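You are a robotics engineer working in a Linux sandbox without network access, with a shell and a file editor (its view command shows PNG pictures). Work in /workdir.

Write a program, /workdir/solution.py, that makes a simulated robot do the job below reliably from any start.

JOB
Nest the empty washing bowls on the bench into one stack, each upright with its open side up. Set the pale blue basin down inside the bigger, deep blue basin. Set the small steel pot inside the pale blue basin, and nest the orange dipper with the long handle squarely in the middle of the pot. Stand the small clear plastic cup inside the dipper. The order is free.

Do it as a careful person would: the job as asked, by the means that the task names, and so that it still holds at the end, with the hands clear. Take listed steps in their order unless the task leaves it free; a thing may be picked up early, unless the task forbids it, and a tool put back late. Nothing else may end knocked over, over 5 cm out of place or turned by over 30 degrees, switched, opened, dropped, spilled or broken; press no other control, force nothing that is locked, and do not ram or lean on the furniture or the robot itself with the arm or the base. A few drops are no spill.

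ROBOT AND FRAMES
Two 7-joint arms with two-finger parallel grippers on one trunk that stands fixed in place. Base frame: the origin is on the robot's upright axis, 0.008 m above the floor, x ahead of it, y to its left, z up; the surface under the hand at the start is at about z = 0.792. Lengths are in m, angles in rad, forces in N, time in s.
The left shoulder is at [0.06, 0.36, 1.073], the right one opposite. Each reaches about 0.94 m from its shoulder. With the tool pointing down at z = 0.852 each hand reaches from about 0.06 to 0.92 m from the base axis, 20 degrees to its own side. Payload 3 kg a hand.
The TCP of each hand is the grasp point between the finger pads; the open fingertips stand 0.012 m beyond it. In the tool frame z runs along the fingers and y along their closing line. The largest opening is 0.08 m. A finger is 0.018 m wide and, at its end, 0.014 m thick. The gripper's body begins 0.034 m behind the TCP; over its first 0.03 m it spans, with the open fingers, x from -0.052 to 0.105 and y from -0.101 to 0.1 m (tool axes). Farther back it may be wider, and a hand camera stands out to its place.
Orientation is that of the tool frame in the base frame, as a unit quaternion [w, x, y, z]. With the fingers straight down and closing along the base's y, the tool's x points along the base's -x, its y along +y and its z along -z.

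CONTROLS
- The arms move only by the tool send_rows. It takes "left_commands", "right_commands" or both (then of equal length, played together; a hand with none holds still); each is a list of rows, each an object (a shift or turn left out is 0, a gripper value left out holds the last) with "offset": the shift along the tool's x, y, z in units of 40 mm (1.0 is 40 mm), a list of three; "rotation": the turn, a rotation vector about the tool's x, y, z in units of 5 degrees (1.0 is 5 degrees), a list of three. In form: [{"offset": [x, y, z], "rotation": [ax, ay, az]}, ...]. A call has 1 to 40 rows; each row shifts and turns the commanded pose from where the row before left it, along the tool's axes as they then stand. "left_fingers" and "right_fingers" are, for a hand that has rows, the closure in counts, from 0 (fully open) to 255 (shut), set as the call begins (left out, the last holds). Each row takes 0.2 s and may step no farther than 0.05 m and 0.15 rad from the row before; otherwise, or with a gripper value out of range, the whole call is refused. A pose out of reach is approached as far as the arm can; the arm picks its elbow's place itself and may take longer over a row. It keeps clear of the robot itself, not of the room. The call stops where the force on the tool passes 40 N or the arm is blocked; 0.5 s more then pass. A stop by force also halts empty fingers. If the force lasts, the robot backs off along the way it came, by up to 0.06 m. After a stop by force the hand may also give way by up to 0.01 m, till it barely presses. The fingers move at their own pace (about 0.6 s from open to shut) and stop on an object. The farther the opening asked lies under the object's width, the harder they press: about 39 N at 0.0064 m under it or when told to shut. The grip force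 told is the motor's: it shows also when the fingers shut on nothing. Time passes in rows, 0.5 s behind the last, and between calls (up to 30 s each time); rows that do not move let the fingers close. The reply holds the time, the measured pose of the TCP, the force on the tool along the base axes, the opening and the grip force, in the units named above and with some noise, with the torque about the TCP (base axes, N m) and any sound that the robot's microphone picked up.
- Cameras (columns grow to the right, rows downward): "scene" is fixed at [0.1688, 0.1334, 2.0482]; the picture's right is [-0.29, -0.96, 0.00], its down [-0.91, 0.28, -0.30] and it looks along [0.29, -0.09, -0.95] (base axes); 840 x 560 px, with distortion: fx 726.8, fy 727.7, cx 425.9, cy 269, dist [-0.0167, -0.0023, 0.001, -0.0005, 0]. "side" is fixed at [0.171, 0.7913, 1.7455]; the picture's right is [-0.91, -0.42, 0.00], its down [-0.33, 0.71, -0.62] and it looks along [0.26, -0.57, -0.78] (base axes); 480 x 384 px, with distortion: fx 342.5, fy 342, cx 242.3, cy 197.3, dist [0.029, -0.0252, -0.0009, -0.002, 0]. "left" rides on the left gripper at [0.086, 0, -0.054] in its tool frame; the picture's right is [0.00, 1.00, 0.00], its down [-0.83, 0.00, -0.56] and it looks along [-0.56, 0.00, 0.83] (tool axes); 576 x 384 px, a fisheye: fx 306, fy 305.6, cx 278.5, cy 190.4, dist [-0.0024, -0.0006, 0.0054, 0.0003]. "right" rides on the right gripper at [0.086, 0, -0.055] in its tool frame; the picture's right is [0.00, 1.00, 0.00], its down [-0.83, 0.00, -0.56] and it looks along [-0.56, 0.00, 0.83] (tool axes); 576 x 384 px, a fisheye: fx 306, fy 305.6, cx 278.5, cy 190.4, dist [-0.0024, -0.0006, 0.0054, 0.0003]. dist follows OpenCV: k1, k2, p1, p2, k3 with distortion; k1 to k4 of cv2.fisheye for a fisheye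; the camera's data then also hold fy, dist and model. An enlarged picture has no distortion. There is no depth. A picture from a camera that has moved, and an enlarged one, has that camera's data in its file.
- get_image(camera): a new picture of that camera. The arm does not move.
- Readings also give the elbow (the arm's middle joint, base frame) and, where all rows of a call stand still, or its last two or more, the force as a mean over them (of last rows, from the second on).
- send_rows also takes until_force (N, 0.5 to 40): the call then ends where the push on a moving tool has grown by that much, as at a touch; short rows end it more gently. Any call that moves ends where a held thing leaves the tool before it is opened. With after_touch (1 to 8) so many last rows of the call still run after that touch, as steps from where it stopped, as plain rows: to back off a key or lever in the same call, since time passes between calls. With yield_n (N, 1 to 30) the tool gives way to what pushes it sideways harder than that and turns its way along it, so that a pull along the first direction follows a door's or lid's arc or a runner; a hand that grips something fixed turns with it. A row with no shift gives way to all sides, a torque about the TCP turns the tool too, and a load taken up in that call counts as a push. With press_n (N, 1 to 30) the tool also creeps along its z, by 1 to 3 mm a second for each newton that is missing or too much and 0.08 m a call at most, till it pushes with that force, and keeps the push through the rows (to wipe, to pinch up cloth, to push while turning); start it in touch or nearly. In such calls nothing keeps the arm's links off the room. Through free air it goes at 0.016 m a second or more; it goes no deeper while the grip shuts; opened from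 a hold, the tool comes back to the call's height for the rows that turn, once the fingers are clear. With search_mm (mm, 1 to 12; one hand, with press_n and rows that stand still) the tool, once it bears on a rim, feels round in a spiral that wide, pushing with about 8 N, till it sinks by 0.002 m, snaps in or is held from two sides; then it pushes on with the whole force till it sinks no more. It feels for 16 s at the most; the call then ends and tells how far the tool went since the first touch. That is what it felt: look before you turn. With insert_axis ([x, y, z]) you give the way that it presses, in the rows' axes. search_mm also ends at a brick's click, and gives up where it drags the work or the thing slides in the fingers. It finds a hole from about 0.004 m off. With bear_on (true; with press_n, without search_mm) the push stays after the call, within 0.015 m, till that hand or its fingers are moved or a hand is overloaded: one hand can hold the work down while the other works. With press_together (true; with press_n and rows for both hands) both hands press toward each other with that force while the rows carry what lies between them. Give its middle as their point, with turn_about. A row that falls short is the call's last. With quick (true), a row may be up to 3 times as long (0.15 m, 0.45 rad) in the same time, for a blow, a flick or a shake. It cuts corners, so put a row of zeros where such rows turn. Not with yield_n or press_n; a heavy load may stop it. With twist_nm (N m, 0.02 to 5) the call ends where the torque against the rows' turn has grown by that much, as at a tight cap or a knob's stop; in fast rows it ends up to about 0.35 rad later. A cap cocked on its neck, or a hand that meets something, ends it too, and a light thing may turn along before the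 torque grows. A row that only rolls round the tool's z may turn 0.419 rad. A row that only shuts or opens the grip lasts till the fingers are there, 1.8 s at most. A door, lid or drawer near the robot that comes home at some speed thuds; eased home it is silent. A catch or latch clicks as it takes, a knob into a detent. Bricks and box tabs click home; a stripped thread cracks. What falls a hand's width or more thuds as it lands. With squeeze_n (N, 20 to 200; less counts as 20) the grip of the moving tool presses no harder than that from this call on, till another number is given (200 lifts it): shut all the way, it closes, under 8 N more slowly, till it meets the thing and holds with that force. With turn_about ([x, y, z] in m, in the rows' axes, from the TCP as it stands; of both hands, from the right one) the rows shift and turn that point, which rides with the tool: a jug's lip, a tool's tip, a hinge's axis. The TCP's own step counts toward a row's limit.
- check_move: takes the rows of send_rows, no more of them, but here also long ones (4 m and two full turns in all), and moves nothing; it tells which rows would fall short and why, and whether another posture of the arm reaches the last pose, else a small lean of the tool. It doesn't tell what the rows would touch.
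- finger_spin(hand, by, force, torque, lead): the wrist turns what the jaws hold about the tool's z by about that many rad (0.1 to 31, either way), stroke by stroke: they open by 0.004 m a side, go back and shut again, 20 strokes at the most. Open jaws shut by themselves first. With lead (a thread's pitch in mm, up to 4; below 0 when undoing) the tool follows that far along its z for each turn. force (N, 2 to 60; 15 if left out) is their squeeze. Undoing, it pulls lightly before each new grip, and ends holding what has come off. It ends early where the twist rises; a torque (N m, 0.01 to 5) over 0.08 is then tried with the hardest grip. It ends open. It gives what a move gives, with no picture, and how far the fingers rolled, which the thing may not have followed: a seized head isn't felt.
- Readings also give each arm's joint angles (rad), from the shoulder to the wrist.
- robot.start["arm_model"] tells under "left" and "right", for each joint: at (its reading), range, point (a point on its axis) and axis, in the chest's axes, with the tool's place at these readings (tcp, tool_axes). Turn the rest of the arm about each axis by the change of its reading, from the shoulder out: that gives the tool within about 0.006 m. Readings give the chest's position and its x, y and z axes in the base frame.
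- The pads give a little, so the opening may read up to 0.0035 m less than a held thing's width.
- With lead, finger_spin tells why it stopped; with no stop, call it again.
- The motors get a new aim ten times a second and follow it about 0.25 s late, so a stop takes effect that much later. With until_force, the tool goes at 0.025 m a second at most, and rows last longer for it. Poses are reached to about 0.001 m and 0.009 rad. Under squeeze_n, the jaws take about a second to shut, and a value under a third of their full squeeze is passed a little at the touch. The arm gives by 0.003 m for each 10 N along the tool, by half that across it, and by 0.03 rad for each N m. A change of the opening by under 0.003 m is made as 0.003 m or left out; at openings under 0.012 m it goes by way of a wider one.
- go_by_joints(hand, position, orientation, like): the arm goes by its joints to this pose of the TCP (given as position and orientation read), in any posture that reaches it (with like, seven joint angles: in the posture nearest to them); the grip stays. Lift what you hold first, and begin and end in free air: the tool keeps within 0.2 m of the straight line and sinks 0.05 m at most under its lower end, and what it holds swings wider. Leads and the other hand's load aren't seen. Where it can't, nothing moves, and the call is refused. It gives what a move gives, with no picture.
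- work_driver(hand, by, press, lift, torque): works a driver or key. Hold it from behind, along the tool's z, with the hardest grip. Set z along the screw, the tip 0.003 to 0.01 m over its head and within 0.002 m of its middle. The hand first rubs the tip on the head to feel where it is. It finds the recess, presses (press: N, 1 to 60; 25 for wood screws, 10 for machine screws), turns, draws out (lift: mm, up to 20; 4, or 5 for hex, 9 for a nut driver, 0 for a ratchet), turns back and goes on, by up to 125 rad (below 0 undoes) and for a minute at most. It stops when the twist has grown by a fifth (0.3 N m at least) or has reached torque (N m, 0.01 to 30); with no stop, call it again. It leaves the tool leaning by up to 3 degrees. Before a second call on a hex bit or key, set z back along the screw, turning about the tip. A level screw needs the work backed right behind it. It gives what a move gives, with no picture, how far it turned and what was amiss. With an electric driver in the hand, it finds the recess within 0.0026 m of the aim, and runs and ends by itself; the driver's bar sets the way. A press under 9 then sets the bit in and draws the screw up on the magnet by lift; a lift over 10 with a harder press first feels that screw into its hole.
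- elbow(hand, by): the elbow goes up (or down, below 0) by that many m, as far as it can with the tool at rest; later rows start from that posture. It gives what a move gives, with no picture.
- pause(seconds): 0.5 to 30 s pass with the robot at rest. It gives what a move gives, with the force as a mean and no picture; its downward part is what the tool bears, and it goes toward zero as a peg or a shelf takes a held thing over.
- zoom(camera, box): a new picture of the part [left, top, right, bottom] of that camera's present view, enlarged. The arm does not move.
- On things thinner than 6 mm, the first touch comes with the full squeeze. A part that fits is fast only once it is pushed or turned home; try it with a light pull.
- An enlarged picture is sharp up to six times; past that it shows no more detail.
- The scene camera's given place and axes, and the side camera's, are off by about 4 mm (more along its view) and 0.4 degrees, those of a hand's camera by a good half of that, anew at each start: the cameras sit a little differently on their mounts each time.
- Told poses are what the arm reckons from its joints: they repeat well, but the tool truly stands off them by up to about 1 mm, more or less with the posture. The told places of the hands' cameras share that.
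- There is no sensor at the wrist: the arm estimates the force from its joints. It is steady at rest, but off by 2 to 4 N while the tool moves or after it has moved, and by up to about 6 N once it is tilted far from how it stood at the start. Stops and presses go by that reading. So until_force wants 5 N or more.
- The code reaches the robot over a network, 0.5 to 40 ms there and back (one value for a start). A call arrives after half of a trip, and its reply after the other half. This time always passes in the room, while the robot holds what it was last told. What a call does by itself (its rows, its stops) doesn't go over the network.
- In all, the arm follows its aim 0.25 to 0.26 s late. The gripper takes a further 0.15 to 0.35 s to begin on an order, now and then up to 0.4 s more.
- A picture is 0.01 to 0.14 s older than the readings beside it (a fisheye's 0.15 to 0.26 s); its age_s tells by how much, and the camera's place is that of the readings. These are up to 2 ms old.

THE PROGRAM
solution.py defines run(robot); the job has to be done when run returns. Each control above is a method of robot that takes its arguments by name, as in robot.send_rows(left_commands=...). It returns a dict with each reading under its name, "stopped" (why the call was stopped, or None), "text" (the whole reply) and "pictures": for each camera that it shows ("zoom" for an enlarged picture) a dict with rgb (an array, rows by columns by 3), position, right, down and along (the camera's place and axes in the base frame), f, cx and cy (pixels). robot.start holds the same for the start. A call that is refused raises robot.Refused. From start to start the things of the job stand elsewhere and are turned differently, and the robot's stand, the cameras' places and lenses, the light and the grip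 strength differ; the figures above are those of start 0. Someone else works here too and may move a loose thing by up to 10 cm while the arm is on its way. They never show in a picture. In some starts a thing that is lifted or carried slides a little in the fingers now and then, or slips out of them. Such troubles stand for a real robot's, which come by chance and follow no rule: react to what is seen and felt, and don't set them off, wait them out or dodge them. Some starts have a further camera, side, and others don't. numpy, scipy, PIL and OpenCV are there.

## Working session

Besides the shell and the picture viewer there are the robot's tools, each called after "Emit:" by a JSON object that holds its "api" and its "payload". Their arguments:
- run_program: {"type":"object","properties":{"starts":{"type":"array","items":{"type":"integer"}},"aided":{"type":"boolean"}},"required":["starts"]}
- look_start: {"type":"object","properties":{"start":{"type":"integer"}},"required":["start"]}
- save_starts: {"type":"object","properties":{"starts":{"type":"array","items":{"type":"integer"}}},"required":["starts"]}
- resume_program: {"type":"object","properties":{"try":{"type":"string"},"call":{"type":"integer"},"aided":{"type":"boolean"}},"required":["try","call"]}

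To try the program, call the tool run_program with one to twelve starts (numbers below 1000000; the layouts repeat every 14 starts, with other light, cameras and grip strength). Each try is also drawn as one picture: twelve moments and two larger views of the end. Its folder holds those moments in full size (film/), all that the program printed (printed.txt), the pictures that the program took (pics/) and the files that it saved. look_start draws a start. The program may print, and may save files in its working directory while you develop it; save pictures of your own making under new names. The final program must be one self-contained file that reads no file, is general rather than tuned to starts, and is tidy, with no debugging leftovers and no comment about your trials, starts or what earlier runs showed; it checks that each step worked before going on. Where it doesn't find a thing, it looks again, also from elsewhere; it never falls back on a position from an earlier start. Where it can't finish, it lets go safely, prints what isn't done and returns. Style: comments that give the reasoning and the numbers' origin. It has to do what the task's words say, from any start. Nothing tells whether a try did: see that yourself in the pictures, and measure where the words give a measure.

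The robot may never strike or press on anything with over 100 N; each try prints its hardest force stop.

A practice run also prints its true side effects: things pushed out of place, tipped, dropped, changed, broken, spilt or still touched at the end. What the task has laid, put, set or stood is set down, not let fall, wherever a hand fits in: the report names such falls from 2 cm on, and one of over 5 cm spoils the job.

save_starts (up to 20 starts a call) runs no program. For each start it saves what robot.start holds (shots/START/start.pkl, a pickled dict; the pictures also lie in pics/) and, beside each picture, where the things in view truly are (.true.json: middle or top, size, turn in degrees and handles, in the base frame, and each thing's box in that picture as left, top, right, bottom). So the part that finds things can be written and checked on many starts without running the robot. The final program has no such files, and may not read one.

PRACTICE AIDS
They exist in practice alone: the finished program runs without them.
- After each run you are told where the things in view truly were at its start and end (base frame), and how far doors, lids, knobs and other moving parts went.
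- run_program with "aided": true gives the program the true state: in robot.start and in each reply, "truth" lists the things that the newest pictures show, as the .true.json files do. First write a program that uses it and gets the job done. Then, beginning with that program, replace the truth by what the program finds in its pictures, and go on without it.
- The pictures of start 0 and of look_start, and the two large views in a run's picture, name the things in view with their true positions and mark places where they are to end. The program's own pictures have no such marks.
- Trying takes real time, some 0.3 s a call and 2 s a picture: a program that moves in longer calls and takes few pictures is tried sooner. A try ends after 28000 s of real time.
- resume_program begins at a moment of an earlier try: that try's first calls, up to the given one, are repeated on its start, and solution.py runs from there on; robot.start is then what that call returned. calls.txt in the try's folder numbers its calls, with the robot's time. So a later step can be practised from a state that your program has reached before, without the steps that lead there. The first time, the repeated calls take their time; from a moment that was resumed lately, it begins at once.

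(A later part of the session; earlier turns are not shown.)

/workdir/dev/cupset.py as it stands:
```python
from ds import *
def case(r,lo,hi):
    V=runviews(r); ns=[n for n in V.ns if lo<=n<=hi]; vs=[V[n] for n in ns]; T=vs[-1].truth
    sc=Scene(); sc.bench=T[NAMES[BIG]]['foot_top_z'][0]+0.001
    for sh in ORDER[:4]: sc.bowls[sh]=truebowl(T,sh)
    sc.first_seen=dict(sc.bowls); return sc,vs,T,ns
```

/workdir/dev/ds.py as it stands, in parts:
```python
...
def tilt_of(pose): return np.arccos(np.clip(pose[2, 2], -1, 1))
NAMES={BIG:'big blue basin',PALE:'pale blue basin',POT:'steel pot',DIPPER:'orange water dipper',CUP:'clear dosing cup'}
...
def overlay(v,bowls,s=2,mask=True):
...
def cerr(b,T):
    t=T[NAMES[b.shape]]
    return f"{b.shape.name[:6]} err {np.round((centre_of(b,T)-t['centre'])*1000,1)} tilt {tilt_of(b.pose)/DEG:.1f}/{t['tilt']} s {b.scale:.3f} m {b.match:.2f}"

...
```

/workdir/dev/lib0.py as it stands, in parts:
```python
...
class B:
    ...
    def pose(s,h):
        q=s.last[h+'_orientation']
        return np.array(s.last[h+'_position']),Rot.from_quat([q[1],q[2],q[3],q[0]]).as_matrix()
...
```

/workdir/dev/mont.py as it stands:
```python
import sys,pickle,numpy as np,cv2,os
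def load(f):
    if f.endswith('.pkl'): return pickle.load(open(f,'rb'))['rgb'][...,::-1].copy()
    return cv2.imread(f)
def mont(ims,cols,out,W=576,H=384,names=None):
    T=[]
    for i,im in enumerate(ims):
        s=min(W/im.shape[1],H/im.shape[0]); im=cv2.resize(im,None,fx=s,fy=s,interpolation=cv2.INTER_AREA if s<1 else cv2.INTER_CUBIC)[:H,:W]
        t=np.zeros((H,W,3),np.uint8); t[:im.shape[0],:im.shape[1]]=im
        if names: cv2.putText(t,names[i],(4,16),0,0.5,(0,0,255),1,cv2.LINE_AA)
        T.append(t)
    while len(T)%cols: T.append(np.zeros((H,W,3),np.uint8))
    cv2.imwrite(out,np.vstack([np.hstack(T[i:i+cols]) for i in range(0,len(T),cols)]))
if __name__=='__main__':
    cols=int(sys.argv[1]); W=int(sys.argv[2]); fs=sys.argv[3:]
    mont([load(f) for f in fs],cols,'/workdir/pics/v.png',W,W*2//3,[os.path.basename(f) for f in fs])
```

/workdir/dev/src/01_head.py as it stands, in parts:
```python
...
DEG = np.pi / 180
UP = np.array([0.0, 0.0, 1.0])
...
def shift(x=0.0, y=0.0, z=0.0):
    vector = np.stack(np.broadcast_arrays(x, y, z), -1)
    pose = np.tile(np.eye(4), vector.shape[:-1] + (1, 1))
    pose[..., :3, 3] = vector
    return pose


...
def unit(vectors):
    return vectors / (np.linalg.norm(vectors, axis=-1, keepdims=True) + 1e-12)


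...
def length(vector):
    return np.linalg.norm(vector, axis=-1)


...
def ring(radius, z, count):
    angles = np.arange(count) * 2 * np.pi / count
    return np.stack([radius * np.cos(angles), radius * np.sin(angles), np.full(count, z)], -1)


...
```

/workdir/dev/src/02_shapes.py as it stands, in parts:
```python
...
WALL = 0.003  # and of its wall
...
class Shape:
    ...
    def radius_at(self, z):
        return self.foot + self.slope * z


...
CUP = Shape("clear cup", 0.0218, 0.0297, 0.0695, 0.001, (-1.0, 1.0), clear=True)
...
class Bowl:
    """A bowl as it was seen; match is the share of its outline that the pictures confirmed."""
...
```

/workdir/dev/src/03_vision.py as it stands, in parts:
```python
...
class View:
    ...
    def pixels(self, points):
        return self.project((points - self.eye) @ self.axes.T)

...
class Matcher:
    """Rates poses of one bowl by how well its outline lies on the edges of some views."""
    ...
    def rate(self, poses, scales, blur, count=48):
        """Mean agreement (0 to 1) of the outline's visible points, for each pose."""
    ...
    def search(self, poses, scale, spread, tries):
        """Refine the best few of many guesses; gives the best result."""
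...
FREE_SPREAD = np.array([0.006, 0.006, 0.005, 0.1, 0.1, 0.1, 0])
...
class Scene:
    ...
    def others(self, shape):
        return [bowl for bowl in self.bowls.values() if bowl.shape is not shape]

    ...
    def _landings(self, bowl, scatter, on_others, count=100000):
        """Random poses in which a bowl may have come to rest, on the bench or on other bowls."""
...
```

View /workdir/pics/v.png

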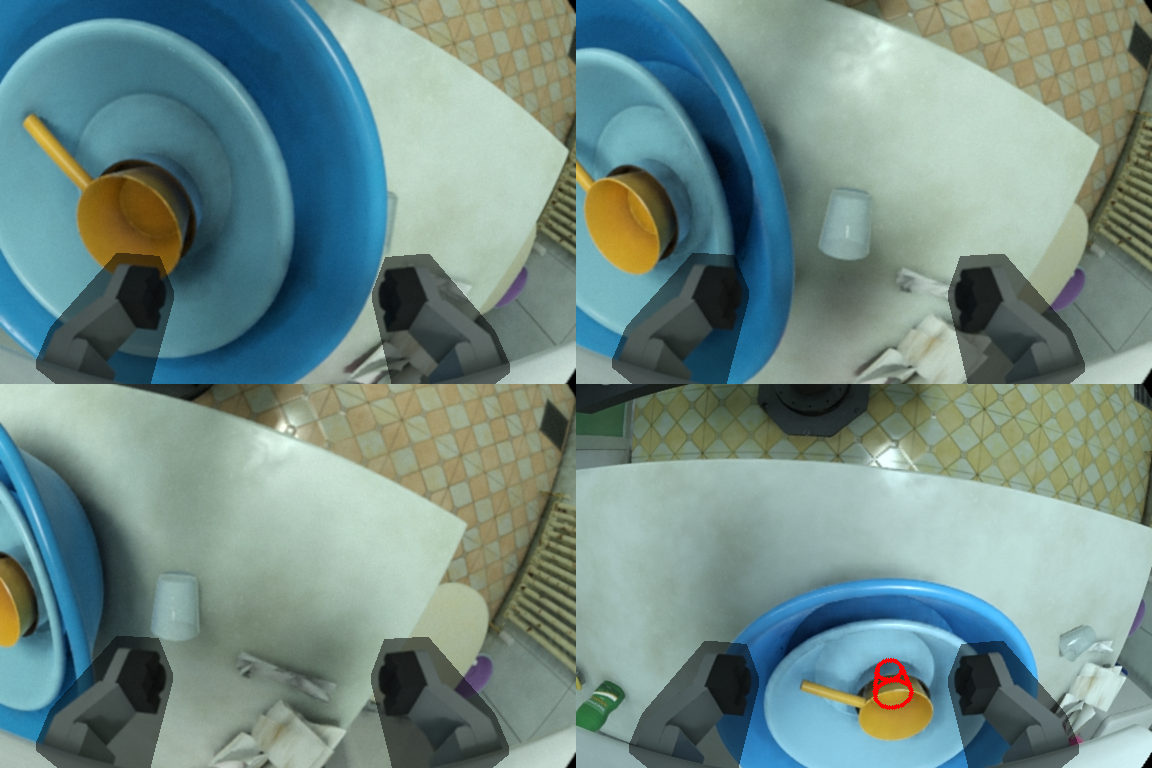

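```bash
cd /workdir/dev; cat > t14.py <<'EOF'
from cupset import *
sc,vs,T,ns=case('016_start28',250,266)
c=np.array(T[NAMES[CUP]]['centre']); print(T[NAMES[CUP]])
M=Matcher(CUP,vs,sc.others(CUP),1.5)
P=sc._landings(Bowl(CUP,shift(*c)),0.01,False,5000)
for bl,cnt in((4,16),(2,48)):
    r=M.rate(P,1.0,bl,cnt); i=np.argsort(-r)[:3]
    for k in i: print(bl,round(r[k],2),cerr(Bowl(CUP,P[k]),T))
b=M.search(P,1.0,FREE_SPREAD,4); print(cerr(b,T))
print([round(Matcher(CUP,[v],sc.others(CUP)).rate(b.pose[None],1.0,2)[0],2) for v in vs])
def crop(v,im,s):
    u=np.array(v.pixels(c[None])).ravel()*s; x,y=u.astype(int); h=60*s; return im[max(y-h,0):y+h,max(x-h,0):x+h]
w=[vs[0],vs[-2],vs[-1]]
mont([crop(v,overlay(v,[b],3),3) for v in w]+[crop(v,cv2.cvtColor((np.clip(np.linalg.norm(v.edges,axis=-1),0,1)*255).astype(np.uint8),8),1) for v in w],3,'/workdir/pics/v.png',360,360)
EOF
python t14.py; grep -n "forced" -B2 ../runs/016_start28/log.txt | tail -3 | cut -c1-120
```

```text
{'name': 'clear dosing cup', 'centre': [0.494, 0.547, 0.819], 'size': [0.062, 0.06, 0.07], 'yaw': 104.0, 'tilt': 84, 'foot_top_z': [0.779, 0.859]}
4 0.37 clear  err [  1.5 -18.8   1.1] tilt 83.2/84 s 1.000 m 0.00
4 0.36 clear  err [  4.4 -17.7   1.1] tilt 83.2/84 s 1.000 m 0.00
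4 0.36 clear  err [1.1 2.3 1.2] tilt 84.8/84 s 1.000 m 0.00
2 0.38 clear  err [1.1 2.3 1.2] tilt 84.8/84 s 1.000 m 0.00
2 0.37 clear  err [1.4 0.2 1.2] tilt 84.8/84 s 1.000 m 0.00
2 0.37 clear  err [ 1.6 -0.1  1.2] tilt 84.8/84 s 1.000 m 0.00
clear  err [1.  0.2 2.2] tilt 85.0/84 s 1.000 m 0.41
[np.float64(0.39), np.float64(0.0), np.float64(0.0), np.float64(0.0), np.float64(0.27), np.float64(0.48), np.float64(0.5)]
371-#246 t497.0 l n4 {'squeeze_n': 200, 'left_fingers': 24} [0.415 0.517 1.06 ] F [0.4, 2.3, 0.5] op 0.0726 0.0  thud
372-#247 t499.1 l n4 {'squeeze_n': 200, 'left_fingers': 255} [0.415 0.517 1.059] F [0.5, 2.2, 0.4] op 0.0 34.1  
373:Looking again: the left hand did not arrive: forced
```

View /workdir/pics/v.png

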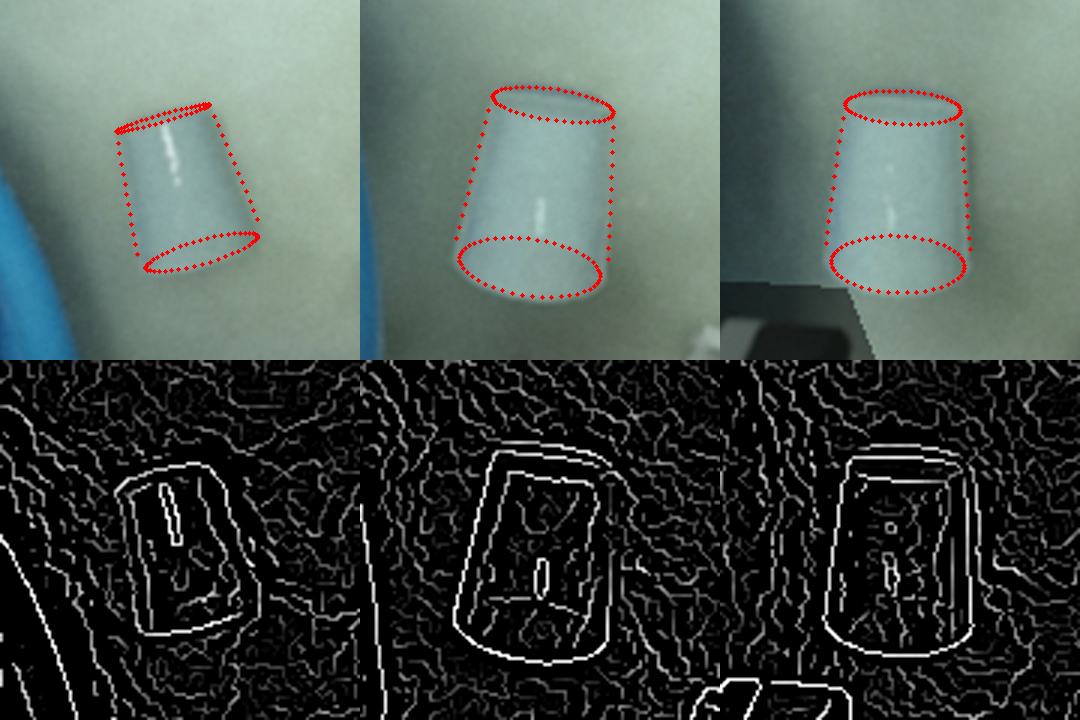

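```bash
cd /workdir/dev; cat > t15.py <<'EOF'
import ds
from cupset import *
MODE={}
def outline2(shape, eyes, count):
    eye = eyes[:, None, :]; parts=[]
    out=ring(1,0,count); around=np.cross(UP,out)
    facing=(eye*out).sum(-1)>shape.radius_at(eye[...,2])
    mouth=eye[...,2]>shape.height; base=eye[...,2]<0
    m=MODE['m']
    rimv={'all':True,'sil':facing!=mouth,'opq':facing|mouth,'mix':(facing!=mouth)|(eye[...,2]>0.6*length(eye))}[m]
    footv={'all':True,'sil':facing!=base,'opq':facing|base|(eye[...,2]>0.8*length(eye)),'mix':(facing!=base)|(np.abs(eye[...,2])>0.6*length(eye))}[m]
    mid=ring(shape.rim,shape.height,count)
    parts.append((mid+shape.lip*unit(np.cross(mid-eye,around)),around,rimv))
    parts.append((ring(shape.foot+WALL/2,0.001,count),around,footv))
    grazing = shape.radius_at(eye[..., 2]) / (np.hypot(eye[..., 0], eye[..., 1]) + 1e-9)
    heights = np.linspace(0.1, 0.9, count // MODE['k']) * (shape.height - shape.lip)
    radii = shape.radius_at(heights) + WALL / 2
    for sign in (-1, 1):
        angle = np.arctan2(eye[..., 1], eye[..., 0]) + sign * np.arccos(np.clip(grazing, -1, 1))
        outward = np.stack([np.cos(angle), np.sin(angle), 0 * angle], -1)
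        parts.append((outward * radii[:, None] + UP * heights[:, None], outward * shape.slope + UP, np.abs(grazing) < 1))
    sizes = [(len(eyes), part[0].shape[-2]) for part in parts]
    points, tangents = (np.concatenate([np.broadcast_to(part[i], size + (3,)) for part, size in zip(parts, sizes)],1, dtype=np.float32) for i in (0, 1))
    exists = np.concatenate([np.broadcast_to(part[2], size) for part, size in zip(parts, sizes)], 1)
    return points,tangents,exists
ds.outline=outline2
CASES=[('016_start28',250,266),('015_start23',102,116),('011_start7',223,246),('011_start0',110,133),('011_start1',200,223),('016_start29',262,273),('016_start30',210,223),('016_start31',0,13),('015_start24',0,13),('015_start26',0,13)]
if __name__=='__main__':
  for r,lo,hi in CASES[int(sys.argv[1])::2]:
    sc,vs,T,ns=case(r,lo,hi); t=T[NAMES[CUP]]; c=np.array(t['centre'])
    M=Matcher(CUP,vs,sc.others(CUP),1.0); g=Bowl(CUP,shift(*c)@shift(z=-.035))
    near=np.concatenate([sc._landings(g,0.006,o,2500) for o in(False,True)])
    far=np.concatenate([sc._landings(g,0.2,o,25000) for o in(False,True)]); far=far[length((far[:,:3,3]+.035*far[:,:3,2]-c)[:,:2])>0.06]
    s=f"{r} n{len(vs)} tilt {t['tilt']}: "
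    for m,k in(('all',4),('sil',2),('opq',2),('mix',2)):
        MODE.update(m=m,k=k)
        a=M.search(near,1.0,FREE_SPREAD,3); b=M.search(far,1.0,FREE_SPREAD,6)
        s+=f" | {m} {a.match:.2f}/{b.match:.2f} e{1000*length(a.middle-c):.0f} t{tilt_of(a.pose)/DEG:.0f}"
    print(s,flush=True)
EOF
(OMP_NUM_THREADS=1 python t15.py 0 & OMP_NUM_THREADS=1 python t15.py 1; wait)
```

```text
015_start23 n6 tilt 84:  | all 0.40/0.48 e2 t85 | sil 0.62/0.53 e2 t88 | opq 0.54/0.47 e2 t85 | mix 0.62/0.46 e2 t88
016_start28 n7 tilt 84:  | all 0.43/0.54 e2 t85 | sil 0.66/0.44 e2 t88 | opq 0.56/0.36 e2 t83 | mix 0.66/0.43 e2 t88
011_start0 n10 tilt 175:  | all 0.60/0.50 e10 t180 | sil 0.74/0.51 e10 t179 | opq 0.73/0.47 e10 t179 | mix 0.74/0.47 e10 t179
011_start7 n10 tilt 84:  | all 0.43/0.46 e3 t85 | sil 0.64/0.51 e3 t85 | opq 0.58/0.45 e2 t85 | mix 0.62/0.47 e3 t85
016_start29 n4 tilt 84:  | all 0.36/0.44 e5 t84 | sil 0.55/0.48 e6 t80 | opq 0.50/0.49 e6 t81 | mix 0.54/0.47 e7 t85
016_start31 n4 tilt 0:  | all 0.53/0.37 e6 t2 | sil 0.56/0.41 e10 t2 | opq 0.56/0.43 e9 t1 | mix 0.56/0.41 e9 t1
011_start1 n10 tilt 180:  | all 0.65/0.43 e0 t180 | sil 0.75/0.52 e1 t179 | opq 0.73/0.48 e1 t179 | mix 0.76/0.51 e1 t179
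015_start26 n4 tilt 0:  | all 0.58/0.58 e5 t0 | sil 0.56/0.44 e5 t2 | opq 0.61/0.52 e5 t0 | mix 0.61/0.44 e5 t0
016_start30 n4 tilt 0:  | all 0.62/0.48 e2 t1 | sil 0.69/0.44 e2 t1 | opq 0.66/0.43 e2 t0 | mix 0.65/0.44 e2 t0
015_start24 n4 tilt 0:  | all 0.52/0.41 e4 t1 | sil 0.56/0.41 e3 t0 | opq 0.60/0.38 e3 t1 | mix 0.58/0.44 e2 t3
```

```bash
cd /workdir && cat dev/build.sh && wc -l dev/src/*.py && cat dev/src/01_head.py dev/src/02_shapes.py
```

```text
#!/bin/sh
# build.sh [dev] : concatenates the parts into solution.py
cd /workdir; cat dev/src/*.py > solution.py; for f in "$@"; do cat dev/$f.py >> solution.py; done; python -c "import ast;ast.parse(open('solution.py').read())"
   84 dev/src/01_head.py
  163 dev/src/02_shapes.py
  369 dev/src/03_vision.py
  127 dev/src/04_arm.py
  232 dev/src/05_plan.py
  330 dev/src/06_job.py
 1305 total
"""Nest five washing bowls into one stack: big basin, pale basin, steel pot, dipper, clear cup.

Every bowl is modelled as a thin cone with a floor and a rim. The hand cameras find a bowl by
matching that model's outline to the edges in their pictures: on the bench, in the fingers and
in the stack. Each bowl is pinched by its wall, carried over, lowered until it touches and let
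go. After every step the program looks at what really happened and goes on from there.
"""
import itertools
from dataclasses import dataclass, replace

import cv2
import numpy as np
from scipy.spatial import ConvexHull
from scipy.spatial.transform import Rotation

DEG = np.pi / 180
UP = np.array([0.0, 0.0, 1.0])


# ---------------------------------------------------------------------------------------------
# Poses are 4 x 4 matrices. The helpers also take arrays of arguments and give arrays of poses.
# ---------------------------------------------------------------------------------------------

def shift(x=0.0, y=0.0, z=0.0):
    vector = np.stack(np.broadcast_arrays(x, y, z), -1)
    pose = np.tile(np.eye(4), vector.shape[:-1] + (1, 1))
    pose[..., :3, 3] = vector
    return pose


def turn(x=0.0, y=0.0, z=0.0):
    """The pose turned by the rotation vector (x, y, z)."""
    vector = np.stack(np.broadcast_arrays(x, y, z), -1).astype(float)
    pose = np.tile(np.eye(4), vector.shape[:-1] + (1, 1))
    matrices = Rotation.from_rotvec(vector.reshape(-1, 3)).as_matrix()
    pose[..., :3, :3] = matrices.reshape(vector.shape[:-1] + (3, 3))
    return pose


def inverse(pose):
    return np.linalg.inv(pose)


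def apply(pose, points):
    return points @ np.swapaxes(pose[..., :3, :3], -1, -2) + pose[..., None, :3, 3]


def unit(vectors):
    return vectors / (np.linalg.norm(vectors, axis=-1, keepdims=True) + 1e-12)


def heading(vector):
    return np.arctan2(vector[..., 1], vector[..., 0])


def level(vector):
    return vector * (1, 1, 0)


def length(vector):
    return np.linalg.norm(vector, axis=-1)


def wrap(angle):
    return (angle + np.pi) % (2 * np.pi) - np.pi


def turn_between(a, b):
    """Rotation vector from pose a to pose b, in a's axes."""
    return Rotation.from_matrix(a[:3, :3].T @ b[:3, :3]).as_rotvec()


def at_height(pose, z):
    return shift(z=z - pose[..., 2, 3]) @ pose


def ring(radius, z, count):
    angles = np.arange(count) * 2 * np.pi / count
    return np.stack([radius * np.cos(angles), radius * np.sin(angles), np.full(count, z)], -1)


DOWN = turn(y=np.pi)  # the tool with its fingers straight down and its camera toward the robot


# ---------------------------------------------------------------------------------------------
# The bowls. A bowl's frame has its origin under the middle of its floor, z toward the opening
# and x along the handle. Only the proportions are taken from here; the cameras measure the size.
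# ---------------------------------------------------------------------------------------------

FLOOR = 0.004  # thickness of every bowl's floor
WALL = 0.003  # and of its wall


@dataclass(frozen=True)
class Shape:
    name: str
    foot: float  # radius of the wall's middle at the foot
    rim: float  # radius of the rim's middle line
    height: float  # height of that line
    lip: float  # half the rim's thickness; the basins' rims are rolled
    blueness: tuple  # range of (blue - red) / (blue + red), wide enough for any colour cast
    handle: tuple = None  # its root, its tip and its radius
    clear: bool = False

    @property
    def slope(self):
        """The rim is flush with the wall's inside."""
        return (self.rim - self.lip + WALL / 2 - self.foot) / self.height

    def radius_at(self, z):
        return self.foot + self.slope * z


BIG = Shape("big blue basin", 0.167, 0.240, 0.165, 0.0085, (0.35, 1.0))
PALE = Shape("pale blue basin", 0.113, 0.1765, 0.121, 0.007, (0.05, 0.5))
POT = Shape("steel pot", 0.064, 0.0665, 0.050, 0.0017, (-0.35, 0.35))
DIPPER = Shape("orange dipper", 0.048, 0.0615, 0.0845, 0.0015, (-1.0, -0.3),
               handle=((0.061, 0, 0.075), (0.170, 0, 0.082), 0.009))
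CUP = Shape("clear cup", 0.0218, 0.0297, 0.0695, 0.001, (-1.0, 1.0), clear=True)
ORDER = (BIG, PALE, POT, DIPPER, CUP)


def beneath(shape):
    return ORDER[ORDER.index(shape) - 1]


@dataclass(frozen=True, eq=False)
class Bowl:
    """A bowl as it was seen; match is the share of its outline that the pictures confirmed."""
    shape: Shape
    pose: np.ndarray
    scale: float = 1.0
    match: float = 0.0

    @property
    def place(self):
        return self.pose[:3, 3]

    @property
    def middle(self):
        return self.place + self.pose[:3, 2] * self.scale * self.shape.height / 2

    def local(self, points):
        return apply(inverse(self.pose), points) / self.scale

    def skin(self, count=72):
        """Points on the outside, count to a ring, in the bowl's own frame."""
        shape = self.shape
        heights = np.linspace(0, shape.height, count // 12, endpoint=False)
        points = [ring(shape.radius_at(z) + WALL / 2, z, count) for z in heights]
        points.append(ring(shape.rim + shape.lip, shape.height, count))
        if shape.handle:
            root, tip, radius = shape.handle
            points += [middle + ring(radius, 0, 4)[:, ::-1]
                       for middle in np.linspace(root, tip, count // 4)]
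        return self.scale * np.concatenate(points)

    def distance(self, points):
        """From each point to the nearest of wall, floor, rim and handle."""
        shape, local = self.shape, self.local(points)
        radius, z = np.hypot(local[..., 0], local[..., 1]), local[..., 2]
        nearest = np.clip((z + (radius - shape.foot) * shape.slope) / (1 + shape.slope ** 2),
                          0, shape.height)
        distances = [np.hypot(radius - shape.radius_at(nearest), z - nearest) - WALL / 2,
                     np.hypot(np.maximum(radius - shape.foot, 0), z - FLOOR / 2) - FLOOR / 2,
                     np.hypot(radius - shape.rim, z - shape.height) - 1.5 * shape.lip]
        if shape.handle:
            root, tip, thickness = shape.handle
            along = np.subtract(tip, root)
            share = np.clip((local - root) @ along / (along @ along), 0, 1)
            distances.append(length(local - root - share[..., None] * along) - thickness)
        return self.scale * np.min(distances, axis=0)

    def height_under(self, points):
        """For an upright bowl: the height of its inside under each point, 0 beside the bowl."""
        shape = self.shape
        radius = length(level(points - self.place)) / self.scale
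        inside = np.clip((radius - shape.foot) / shape.slope, FLOOR, shape.height + shape.lip)
        return (radius < shape.rim + shape.lip) * (self.place[2] + self.scale * inside)


def first_hit(shape, eye, rays):
    """The least t at which eye + t * ray meets the bowl, all in the bowl's frame."""
    ex, ey, ez = np.moveaxis(eye, -1, 0)
    x, y, z = np.moveaxis(rays, -1, 0)
    eye_radius = shape.radius_at(ez)
    a = x * x + y * y - (shape.slope * z) ** 2
    b = ex * x + ey * y - eye_radius * shape.slope * z
    c = ex * ex + ey * ey - eye_radius ** 2
    least = np.full(x.shape, np.inf, np.float32)
    with np.errstate(invalid="ignore", divide="ignore"):
        root = np.sqrt(b * b - a * c)
        for t in ((-b - root) / a, (-b + root) / a):
            height = ez + t * z
            least = np.where((t > 0) & (t < least) & (height > 0) & (height < shape.height),
                             t, least)
        # The floor is a disc; a flat ring stands in for the rim.
        for height, inner, outer in ((FLOOR / 2, 0, shape.foot),
                                     (shape.height, shape.rim - shape.lip, shape.rim + shape.lip)):
            t = (height - ez) / z
            radius = np.hypot(ex + t * x, ey + t * y)
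            least = np.where((t > 0) & (t < least) & (radius >= inner) & (radius < outer), t, least)
    return least


def outline(shape, eyes, count):
    """The edges that a bowl shows to each of the eyes: points, tangents and whether in sight."""
    eye = eyes[:, None, :]
    parts = []

    def tube_edge(middle, along, radius):
        parts.append((middle + radius * unit(np.cross(middle - eye, along)), along, True))

    # The rim's inner edge is left out: it has the bowl's own colour on both sides.
    around = np.cross(UP, ring(1, 0, count))
    tube_edge(ring(shape.rim, shape.height, count), around, shape.lip)
    parts.append((ring(shape.foot + WALL / 2, 0.001, count), around, True))
    if not shape.clear:  # through a clear wall, floor and foot show as one edge
        parts.append((ring(shape.radius_at(FLOOR) - WALL / 2, FLOOR, count), around, True))

    # The wall's two contour lines lie where the line of sight grazes the cone.
    grazing = shape.radius_at(eye[..., 2]) / (np.hypot(eye[..., 0], eye[..., 1]) + 1e-9)
    heights = np.linspace(0.1, 0.9, count // 4) * (shape.height - shape.lip)
    radii = shape.radius_at(heights) + WALL / 2
    for sign in (-1, 1):
        angle = np.arctan2(eye[..., 1], eye[..., 0]) + sign * np.arccos(np.clip(grazing, -1, 1))
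        outward = np.stack([np.cos(angle), np.sin(angle), 0 * angle], -1)
        parts.append((outward * radii[:, None] + UP * heights[:, None],
                      outward * shape.slope + UP, np.abs(grazing) < 1))

    if shape.handle:
        root, tip, radius = shape.handle
        for side in (-radius, radius):
            tube_edge(np.linspace(root, tip, count // 3 + 1)[1:], unit(np.subtract(tip, root)), side)

    sizes = [(len(eyes), part[0].shape[-2]) for part in parts]
    points, tangents = (
        np.concatenate([np.broadcast_to(part[i], size + (3,)) for part, size in zip(parts, sizes)],
                       1, dtype=np.float32) for i in (0, 1))
    exists = np.concatenate([np.broadcast_to(part[2], size) for part, size in zip(parts, sizes)], 1)
    eye = eye.astype(np.float32)
    rays = points - eye
    # A point is hidden when its own bowl lies more than 5 mm in front of it.
    hidden = (1 - first_hit(shape, eye, rays)) * length(rays) > 0.005
    return points, tangents, exists & (shape.clear | ~hidden)
```

```bash
cd /workdir && cat dev/src/03_vision.py
```

```text
# ---------------------------------------------------------------------------------------------
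# Seeing
# ---------------------------------------------------------------------------------------------

def block(xs, ys, zs):
    return np.array(list(itertools.product(xs, ys, zs)))


def finger_blocks(opening):
    """The fingers' corners in the tool frame. From 14 mm at the end they thicken to 26 mm."""
    wedge, base = (block((-0.01, 0.01), (0, 0.026), zs)
                   for zs in ((-0.022, 0.012), (-0.034, -0.022)))
    wedge[(wedge[:, 1] > 0) & (wedge[:, 2] > 0), 1] = 0.014
    return [(part + (0, opening / 2, 0)) * (1, side, 1)
            for part in (wedge, base) for side in (-1, 1)]


def climb(merit, size, blurs):
    """Maximise merit(trials, blur) over vectors whose parts are expected within about +-1.

    A cloud of trials moves to its best fifth and takes on that fifth's form, which copes with
    narrow valleys such as that between distance and size.
    """
    random = np.random.default_rng(0)
    mean, cloud = np.zeros(size), np.eye(size)
    for blur in np.repeat(blurs, 7):
        trials = random.multivariate_normal(mean, cloud, 150)
        # The slight pull toward zero settles what the pictures leave open.
        merits = merit(trials, blur) - 0.002 * (trials ** 2).sum(1)
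        best = trials[np.argsort(-merits)[:30]] - mean
        cloud = 0.3 * cloud + 0.7 * best.T @ best / len(best) + 1e-6 * np.eye(size)
        mean = mean + best.mean(0)
    return mean


class View:
    """One picture of a hand camera, prepared for matching outlines."""

    def __init__(self, picture, tool, opening, mount_error=(0, 0, 0)):
        self.picture, self.tool, self.opening = picture, tool, opening
        self.eye = picture["position"] + tool[:3, :3] @ mount_error
        self.axes = np.array([picture["right"], picture["down"], picture["along"]], float)
        rgb = cv2.GaussianBlur(picture["rgb"].astype(np.float32), (0, 0), 1.0)
        self.size = rgb.shape[:2]
        self.blueness = (rgb[..., 2] - rgb[..., 0]) / (rgb[..., 2] + rgb[..., 0] + 8)
        self.edges = self._edges(rgb)
        self.rays = self._rays()
        self.open_view = self._open_view()
        self._fields = {}

    def _bend(self, angle):
        """The fisheye's radius in focal lengths for a ray this far off its axis."""
        return angle * np.polyval([*self.picture["dist"][::-1], 1], angle * angle).astype(angle.dtype)

    def project(self, points):
        """Column and row of points that are given in the camera's axes."""
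        x, y, z = np.moveaxis(points.astype(np.float32), -1, 0)
        off_axis = np.hypot(x, y) + 1e-9
        gain = self._bend(np.arctan2(off_axis, z)) / off_axis
        data = self.picture
        return (np.float32(data["cx"]) + np.float32(data["f"]) * gain * x,
                np.float32(data["cy"]) + np.float32(data["fy"]) * gain * y)

    def pixels(self, points):
        return self.project((points - self.eye) @ self.axes.T)

    def _rays(self):
        rows, columns = np.indices(self.size)
        x = (columns - self.picture["cx"]) / self.picture["f"]
        y = (rows - self.picture["cy"]) / self.picture["fy"]
        radius = np.hypot(x, y) + 1e-9
        angles = np.linspace(0, 1.5, 100)
        angle = np.interp(radius, self._bend(angles), angles)
        gain = np.sin(angle) / radius
        return (np.stack([x * gain, y * gain, np.cos(angle)], -1) @ self.axes).astype(np.float32)

    @staticmethod
    def _edges(rgb):
        """Thin edges as (cos, sin) of twice their normal's angle, so texture cancels out.

        The weight saturates a little above the grain: the clear cup's faint edges then count
        nearly as much as the basins' strong ones.
        """
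        gx, gy = (cv2.Scharr(rgb, cv2.CV_32F, *order) / 32 for order in ((1, 0), (0, 1)))
        xx, yy, xy = (gx * gx).mean(-1), (gy * gy).mean(-1), (gx * gy).mean(-1)
        energy = xx + yy
        normal = np.arctan2(2 * xy, xx - yy) / 2
        rows, columns = np.indices(energy.shape, np.float32)

        def beside(step):
            return cv2.remap(energy, columns + step * np.cos(normal), rows + step * np.sin(normal),
                             cv2.INTER_LINEAR, borderMode=cv2.BORDER_REPLICATE)

        crest = (energy >= beside(1)) & (energy > beside(-1))
        # A soft shadow is as steep four pixels to either side; a real edge is not.
        shading = np.minimum(beside(4), beside(-4))
        grain = max(4 * np.percentile(energy, 30), 1.0)
        weight = crest / (energy + 2 * shading + grain)
        return np.stack([(xx - yy) * weight, 2 * xy * weight], -1).astype(np.float32)

    def field(self, blur):
        """The edges spread over about blur pixels; a clean edge keeps the value 1 on its crest."""
        if blur not in self._fields:
            spread = cv2.GaussianBlur(self.edges, (0, 0), blur) * (blur * np.sqrt(2 * np.pi))
            self._fields[blur] = spread.astype(np.float32)
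        return self._fields[blur]

    def agreement(self, points, tangents, blur):
        """Pixels of model points (camera axes), and how well an edge runs along each (up to 1)."""
        u, v = self.project(points)
        du, dv = np.subtract(self.project(points + 0.001 * tangents), (u, v))
        field = cv2.remap(self.field(blur), u, v, cv2.INTER_LINEAR)
        along = ((field[..., 0] * (dv * dv - du * du) - field[..., 1] * 2 * du * dv)
                 / (du * du + dv * dv + 1e-9))
        return u, v, np.tanh(1.5 * along)

    def _open_view(self):
        """False where the camera's own hand fills the picture."""
        mask = np.ones(self.size, np.uint8)
        for corners in finger_blocks(self.opening):
            pixels = np.stack(self.pixels(apply(self.tool, corners)), -1)
            cv2.fillConvexPoly(mask, cv2.convexHull(pixels.round().astype(np.int32)), 0)
        return cv2.erode(mask, np.ones((9, 9), np.uint8)) > 0

    def sight(self, others):
        """How far each pixel can see before the hand or one of the other bowls is in the way."""
        reach = np.where(self.open_view, 9, 0).astype(np.float32)
        for bowl in others:
            if not bowl.shape.clear:
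                rays = self.rays @ bowl.pose[:3, :3].astype(np.float32)
                eye = bowl.local(self.eye[None])[0].astype(np.float32)
                reach = np.minimum(reach, np.float32(bowl.scale) * first_hit(bowl.shape, eye, rays))
        # Widened a little, so that a bowl in front does not lend its edges to one behind.
        return cv2.erode(reach, np.ones((5, 5), np.uint8))


def mount_error(views):
    """How far a hand camera sits from its told place (tool axes), going by the finger pads.

    The told place is some 2 to 4 mm off, which would be half of the room left in the stack.
    """
    # Four crisp edges of a black rubber pad, with y counted from its gripping face.
    corners = np.array([(0.0088, 0.001, 0.0095), (0.0088, 0.0088, 0.0095),
                        (0.0088, 0.0088, -0.0055), (-0.0088, 0.0088, -0.0055),
                        (-0.0088, 0.001, -0.0055)])
    pad = np.linspace(corners[:-1], corners[1:], 8, axis=1)[:, 1:-1].reshape(-1, 3)
    along = np.repeat(unit(np.diff(corners, axis=0)), 6, axis=0)

    def merit(trials, blur):
        total = 0
        for view in views:
            points, tangents = (np.concatenate([half, half * (1, -1, 1)])
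                                for half in (pad + (0, view.opening / 2, 0), along))
            points = apply(view.tool, points - 0.004 * trials[:, None]) - view.eye
            tangents = tangents @ view.tool[:3, :3].T
            total += view.agreement(points @ view.axes.T, tangents @ view.axes.T, blur)[2].mean(1)
        return total / len(views)

    return 0.004 * climb(merit, 3, (6, 3, 1.5))


class Matcher:
    """Rates poses of one bowl by how well its outline lies on the edges of some views."""

    def __init__(self, shape, views, others, doubt=0.25):
        """So that a few lucky points don't outweigh a whole outline, every pose is charged with
        some points that don't match; doubt gives their number in rings."""
        self.shape, self.doubt = shape, doubt
        self.views = [(view, view.sight(others)) for view in views]

    def rate(self, poses, scales, blur, count=48):
        """Mean agreement (0 to 1) of the outline's visible points, for each pose."""
        scales = np.broadcast_to(scales, len(poses))
        agreement, seen = np.zeros((2, len(poses)))
        for view, sight in self.views:
            away = poses[:, :3, 3] - view.eye
            eyes = -np.einsum("nij,ni->nj", poses[:, :3, :3], away) / scales[:, None]
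            points, tangents, visible = outline(self.shape, eyes, count)
            to_camera = (view.axes @ poses[:, :3, :3] * scales[:, None, None]).astype(np.float32)
            to_camera = np.swapaxes(to_camera, 1, 2)
            points = points @ to_camera + (away @ view.axes.T)[:, None].astype(np.float32)
            u, v, along = view.agreement(points, tangents @ to_camera, blur)
            # Outside the picture the sight reads 0, so such points don't count either.
            visible &= (np.linalg.norm(points, axis=-1)
                        < cv2.remap(sight, u, v, cv2.INTER_NEAREST) + 0.012)
            agreement += (along * visible).sum(1)
            seen += visible.sum(1)
        return agreement / (seen + self.doubt * count)

    def has_colour(self, poses):
        """For each pose: whether half of some spots on the wall show the bowl's colour."""
        z = 0.8 * self.shape.height
        spots = apply(poses, ring(self.shape.radius_at(z) - 0.005, z, 6))
        low, high = self.shape.blueness
        right, seen = np.zeros((2, len(poses)))
        for view, sight in self.views:
            u, v = (np.round(value).astype(int) for value in view.pixels(spots))
            inside = (u >= 0) & (u < view.size[1]) & (v >= 0) & (v < view.size[0])
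            u, v = u * inside, v * inside
            visible = inside & (np.linalg.norm(spots - view.eye, axis=-1) < sight[v, u] + 0.012)
            right += (visible & (view.blueness[v, u] > low) & (view.blueness[v, u] < high)).sum(1)
            seen += visible.sum(1)
        return (right > 0) & (2 * right >= seen)

    def refine(self, bowl, spread, blurs=(10, 5, 2.5, 1.5), frame=None):
        """Climb from a guess to the best matching pose near it.

        spread holds the expected errors: x, y, z, turns about x, y, z and relative size. They
        count in the bowl's own frame unless another one is given.
        """
        frame = bowl.pose if frame is None else frame

        def varied(steps):
            errors = (steps * spread).T
            return (frame @ shift(*errors[:3]) @ turn(*errors[3:6]) @ inverse(frame) @ bowl.pose,
                    bowl.scale * (1 + errors[6]))

        best = climb(lambda steps, blur: self.rate(*varied(steps), blur), 7, blurs)
        poses, scales = varied(best[None])
        return Bowl(self.shape, poses[0], scales[0], self.rate(poses, scales, 2)[0])

    def search(self, poses, scale, spread, tries):
        """Refine the best few of many guesses; gives the best result."""
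        poses = poses[self.has_colour(poses)]
        if not len(poses):
            return Bowl(self.shape, np.eye(4))
        merit = np.concatenate([self.rate(poses[i:i + 2000], scale, 4, 16)
                                for i in range(0, len(poses), 2000)])
        results = []
        for _ in range(tries):
            best = poses[np.argmax(merit)]
            results.append(self.refine(Bowl(self.shape, best, scale), spread, (3, 1.5)))
            # The next try starts 2 cm away or turned by some 30 degrees at least.
            merit[(np.linalg.norm(poses[:, :3, 3] - best[:3, 3], axis=1) < 0.02)
                  & (np.linalg.norm(poses[:, :3, :3] - best[:3, :3], axis=(1, 2)) < 0.7)] = -1
        return max(results, key=lambda bowl: bowl.match)


# A bowl in full sight matches 0.55 to 0.8, and a chance fit mostly under 0.4.
FAIR, GOOD, CLEAR = 0.42, 0.55, 0.63
FREE_SPREAD = np.array([0.006, 0.006, 0.005, 0.1, 0.1, 0.1, 0])


def is_upright(bowl):
    return bowl.pose[2, 2] > np.cos(5 * DEG)  # two views tell a tilt to about 2 degrees


def standing_spread(shape, z, size=0.0):
    return np.array([0.006, 0.006, z, 0, 0, 0.06 if shape.handle else 0, size])


class Scene:
    """What is known of the bench and the bowls."""

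    def __init__(self):
        self.bench = 0.80  # a guess from the robot's description; the first views measure it
        self.bowls = {}
        self.first_seen = {}
        self.last_seen = {}  # of the bowls whose place is not known now

    def others(self, shape):
        return [bowl for bowl in self.bowls.values() if bowl.shape is not shape]

    def lose(self, shape):
        if shape in self.bowls:
            self.last_seen.setdefault(shape, self.bowls.pop(shape))

    def _accept(self, bowl):
        self.bowls[bowl.shape] = bowl
        if bowl.shape not in self.first_seen:
            self.first_seen[bowl.shape] = bowl
            self.bench = np.median([seen.place[2] for seen in self.first_seen.values()])

    def support(self, shape, x, y):
        """The height on which a bowl stands at (x, y): the bench and the floors beneath it."""
        floors = [np.hypot(x - bowl.place[0], y - bowl.place[1]) < bowl.scale * bowl.shape.foot
                  for bowl in self.bowls.values() if bowl.shape.rim > shape.rim]
        return self.bench + FLOOR * np.sum(floors, axis=0)

    def _search_standing(self, matcher, low, high):
        """The best fit of a bowl that stands anywhere between two corners."""
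        shape, known = matcher.shape, self.first_seen.get(matcher.shape)
        x, y = np.mgrid[low[0]:high[0]:0.008, low[1]:high[1]:0.008].reshape(2, -1)
        poses = shift(x, y, self.support(shape, x, y))
        if shape.handle:
            poses = poses[matcher.has_colour(poses), None] @ turn(z=np.arange(0, 360, 6) * DEG)
        spread = standing_spread(shape, 0.003) if known else standing_spread(shape, 0.008, 0.03)
        return matcher.search(poses.reshape(-1, 4, 4), known.scale if known else 1.0, spread, 3)

    def _landings(self, bowl, scatter, on_others, count=100000):
        """Random poses in which a bowl may have come to rest, on the bench or on other bowls."""
        random = np.random.default_rng(0)
        middle = bowl.scale * bowl.shape.height / 2
        skin = bowl.skin(24)
        # On level ground it lies on a face of its hull; against a wall it may lean any way.
        downs = unit(random.normal(size=(count, 3)))
        lying = slice(count // 3 if on_others else count)
        faces = ConvexHull(skin - middle * UP).equations
        downs[lying] = faces[np.argmax(downs[lying] @ faces[:, :3].T / -faces[:, 3], 1), :3]
        poses = (shift(*random.normal(bowl.middle[:2], scatter, (count, 2)).T)
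                 @ turn(z=random.uniform(0, 2 * np.pi, count))
                 @ turn(y=np.arccos(np.clip(-downs[:, 2], -1, 1))) @ turn(z=-heading(downs))
                 @ shift(z=-middle))
        points = apply(poses, skin)
        lifts = self.bench - points[..., 2].min(1)
        if not on_others:
            return shift(z=lifts) @ poses
        raised = lifts
        for other in self.others(bowl.shape):
            raised = np.maximum(raised, (other.height_under(points) - points[..., 2]).max(1))
        return (shift(z=raised) @ poses)[raised > lifts]

    def find(self, shape, views):
        """Search the bench within the arms' reach for a standing bowl; gives whether it is found."""
        matcher = Matcher(shape, views, self.others(shape))
        bowl = self._search_standing(matcher, (0.2, -0.95), (0.95, 0.95))
        if bowl.match > GOOD:
            self._accept(bowl)
        elif bowl.match and shape not in self.first_seen:
            self.last_seen[shape] = bowl  # worth a closer look
        return bowl.match > GOOD

    def find_fallen(self, shape, views):
        """Search all poses, in ever wider circles round where the bowl was last seen."""
        last, matcher = self.last_seen[shape], Matcher(shape, views, self.others(shape), 1.5)
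        best = replace(last, match=0.0)
        for scatter in (0.04, 0.09, 0.2):
            for on_others in (False, True):
                bowl = matcher.search(self._landings(last, scatter, on_others), last.scale,
                                      FREE_SPREAD, 6)
                best = bowl if bowl.match > best.match else best
            if best.match > GOOD:
                break
        if best.match > FAIR:
            self._accept(self._fit(matcher, best))
        return best.match > FAIR

    @staticmethod
    def _fit(matcher, guess):
        """The best pose near a guess. To count as tilted, a bowl must fit clearly better so."""
        def upright(bowl):
            pose = shift(*bowl.place) @ turn(z=heading(bowl.pose[:3, 0]))
            return matcher.refine(replace(bowl, pose=pose), standing_spread(bowl.shape, 0.003))

        if is_upright(guess) and guess.match:  # it has been seen standing
            return upright(guess)
        free = matcher.refine(guess, FREE_SPREAD)
        if not is_upright(guess):
            return upright(free) if is_upright(free) else free
        standing = upright(guess)
        return standing if is_upright(free) or free.match < standing.match + 0.02 else free

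    def track(self, shape, views):
        """Measure a resting bowl again; gives whether the views showed it."""
        before = self.bowls[shape]
        matcher = Matcher(shape, views, self.others(shape))
        bowl = self._fit(matcher, before)
        if bowl.match < CLEAR:  # someone may have moved it, by up to 0.1 m
            found = self._search_standing(matcher, before.place - 0.12, before.place + 0.12)
            bowl = found if found.match > max(bowl.match + 0.03, GOOD) else bowl
        moved = length(bowl.middle - before.middle) > 0.012
        if bowl.match < (GOOD if moved else FAIR):
            return False
        # A worse sight than the last tells that the bowl is still there, but no more than that.
        if moved or bowl.match > min(CLEAR, before.match - 0.1):
            self.bowls[shape] = bowl
        return True
```

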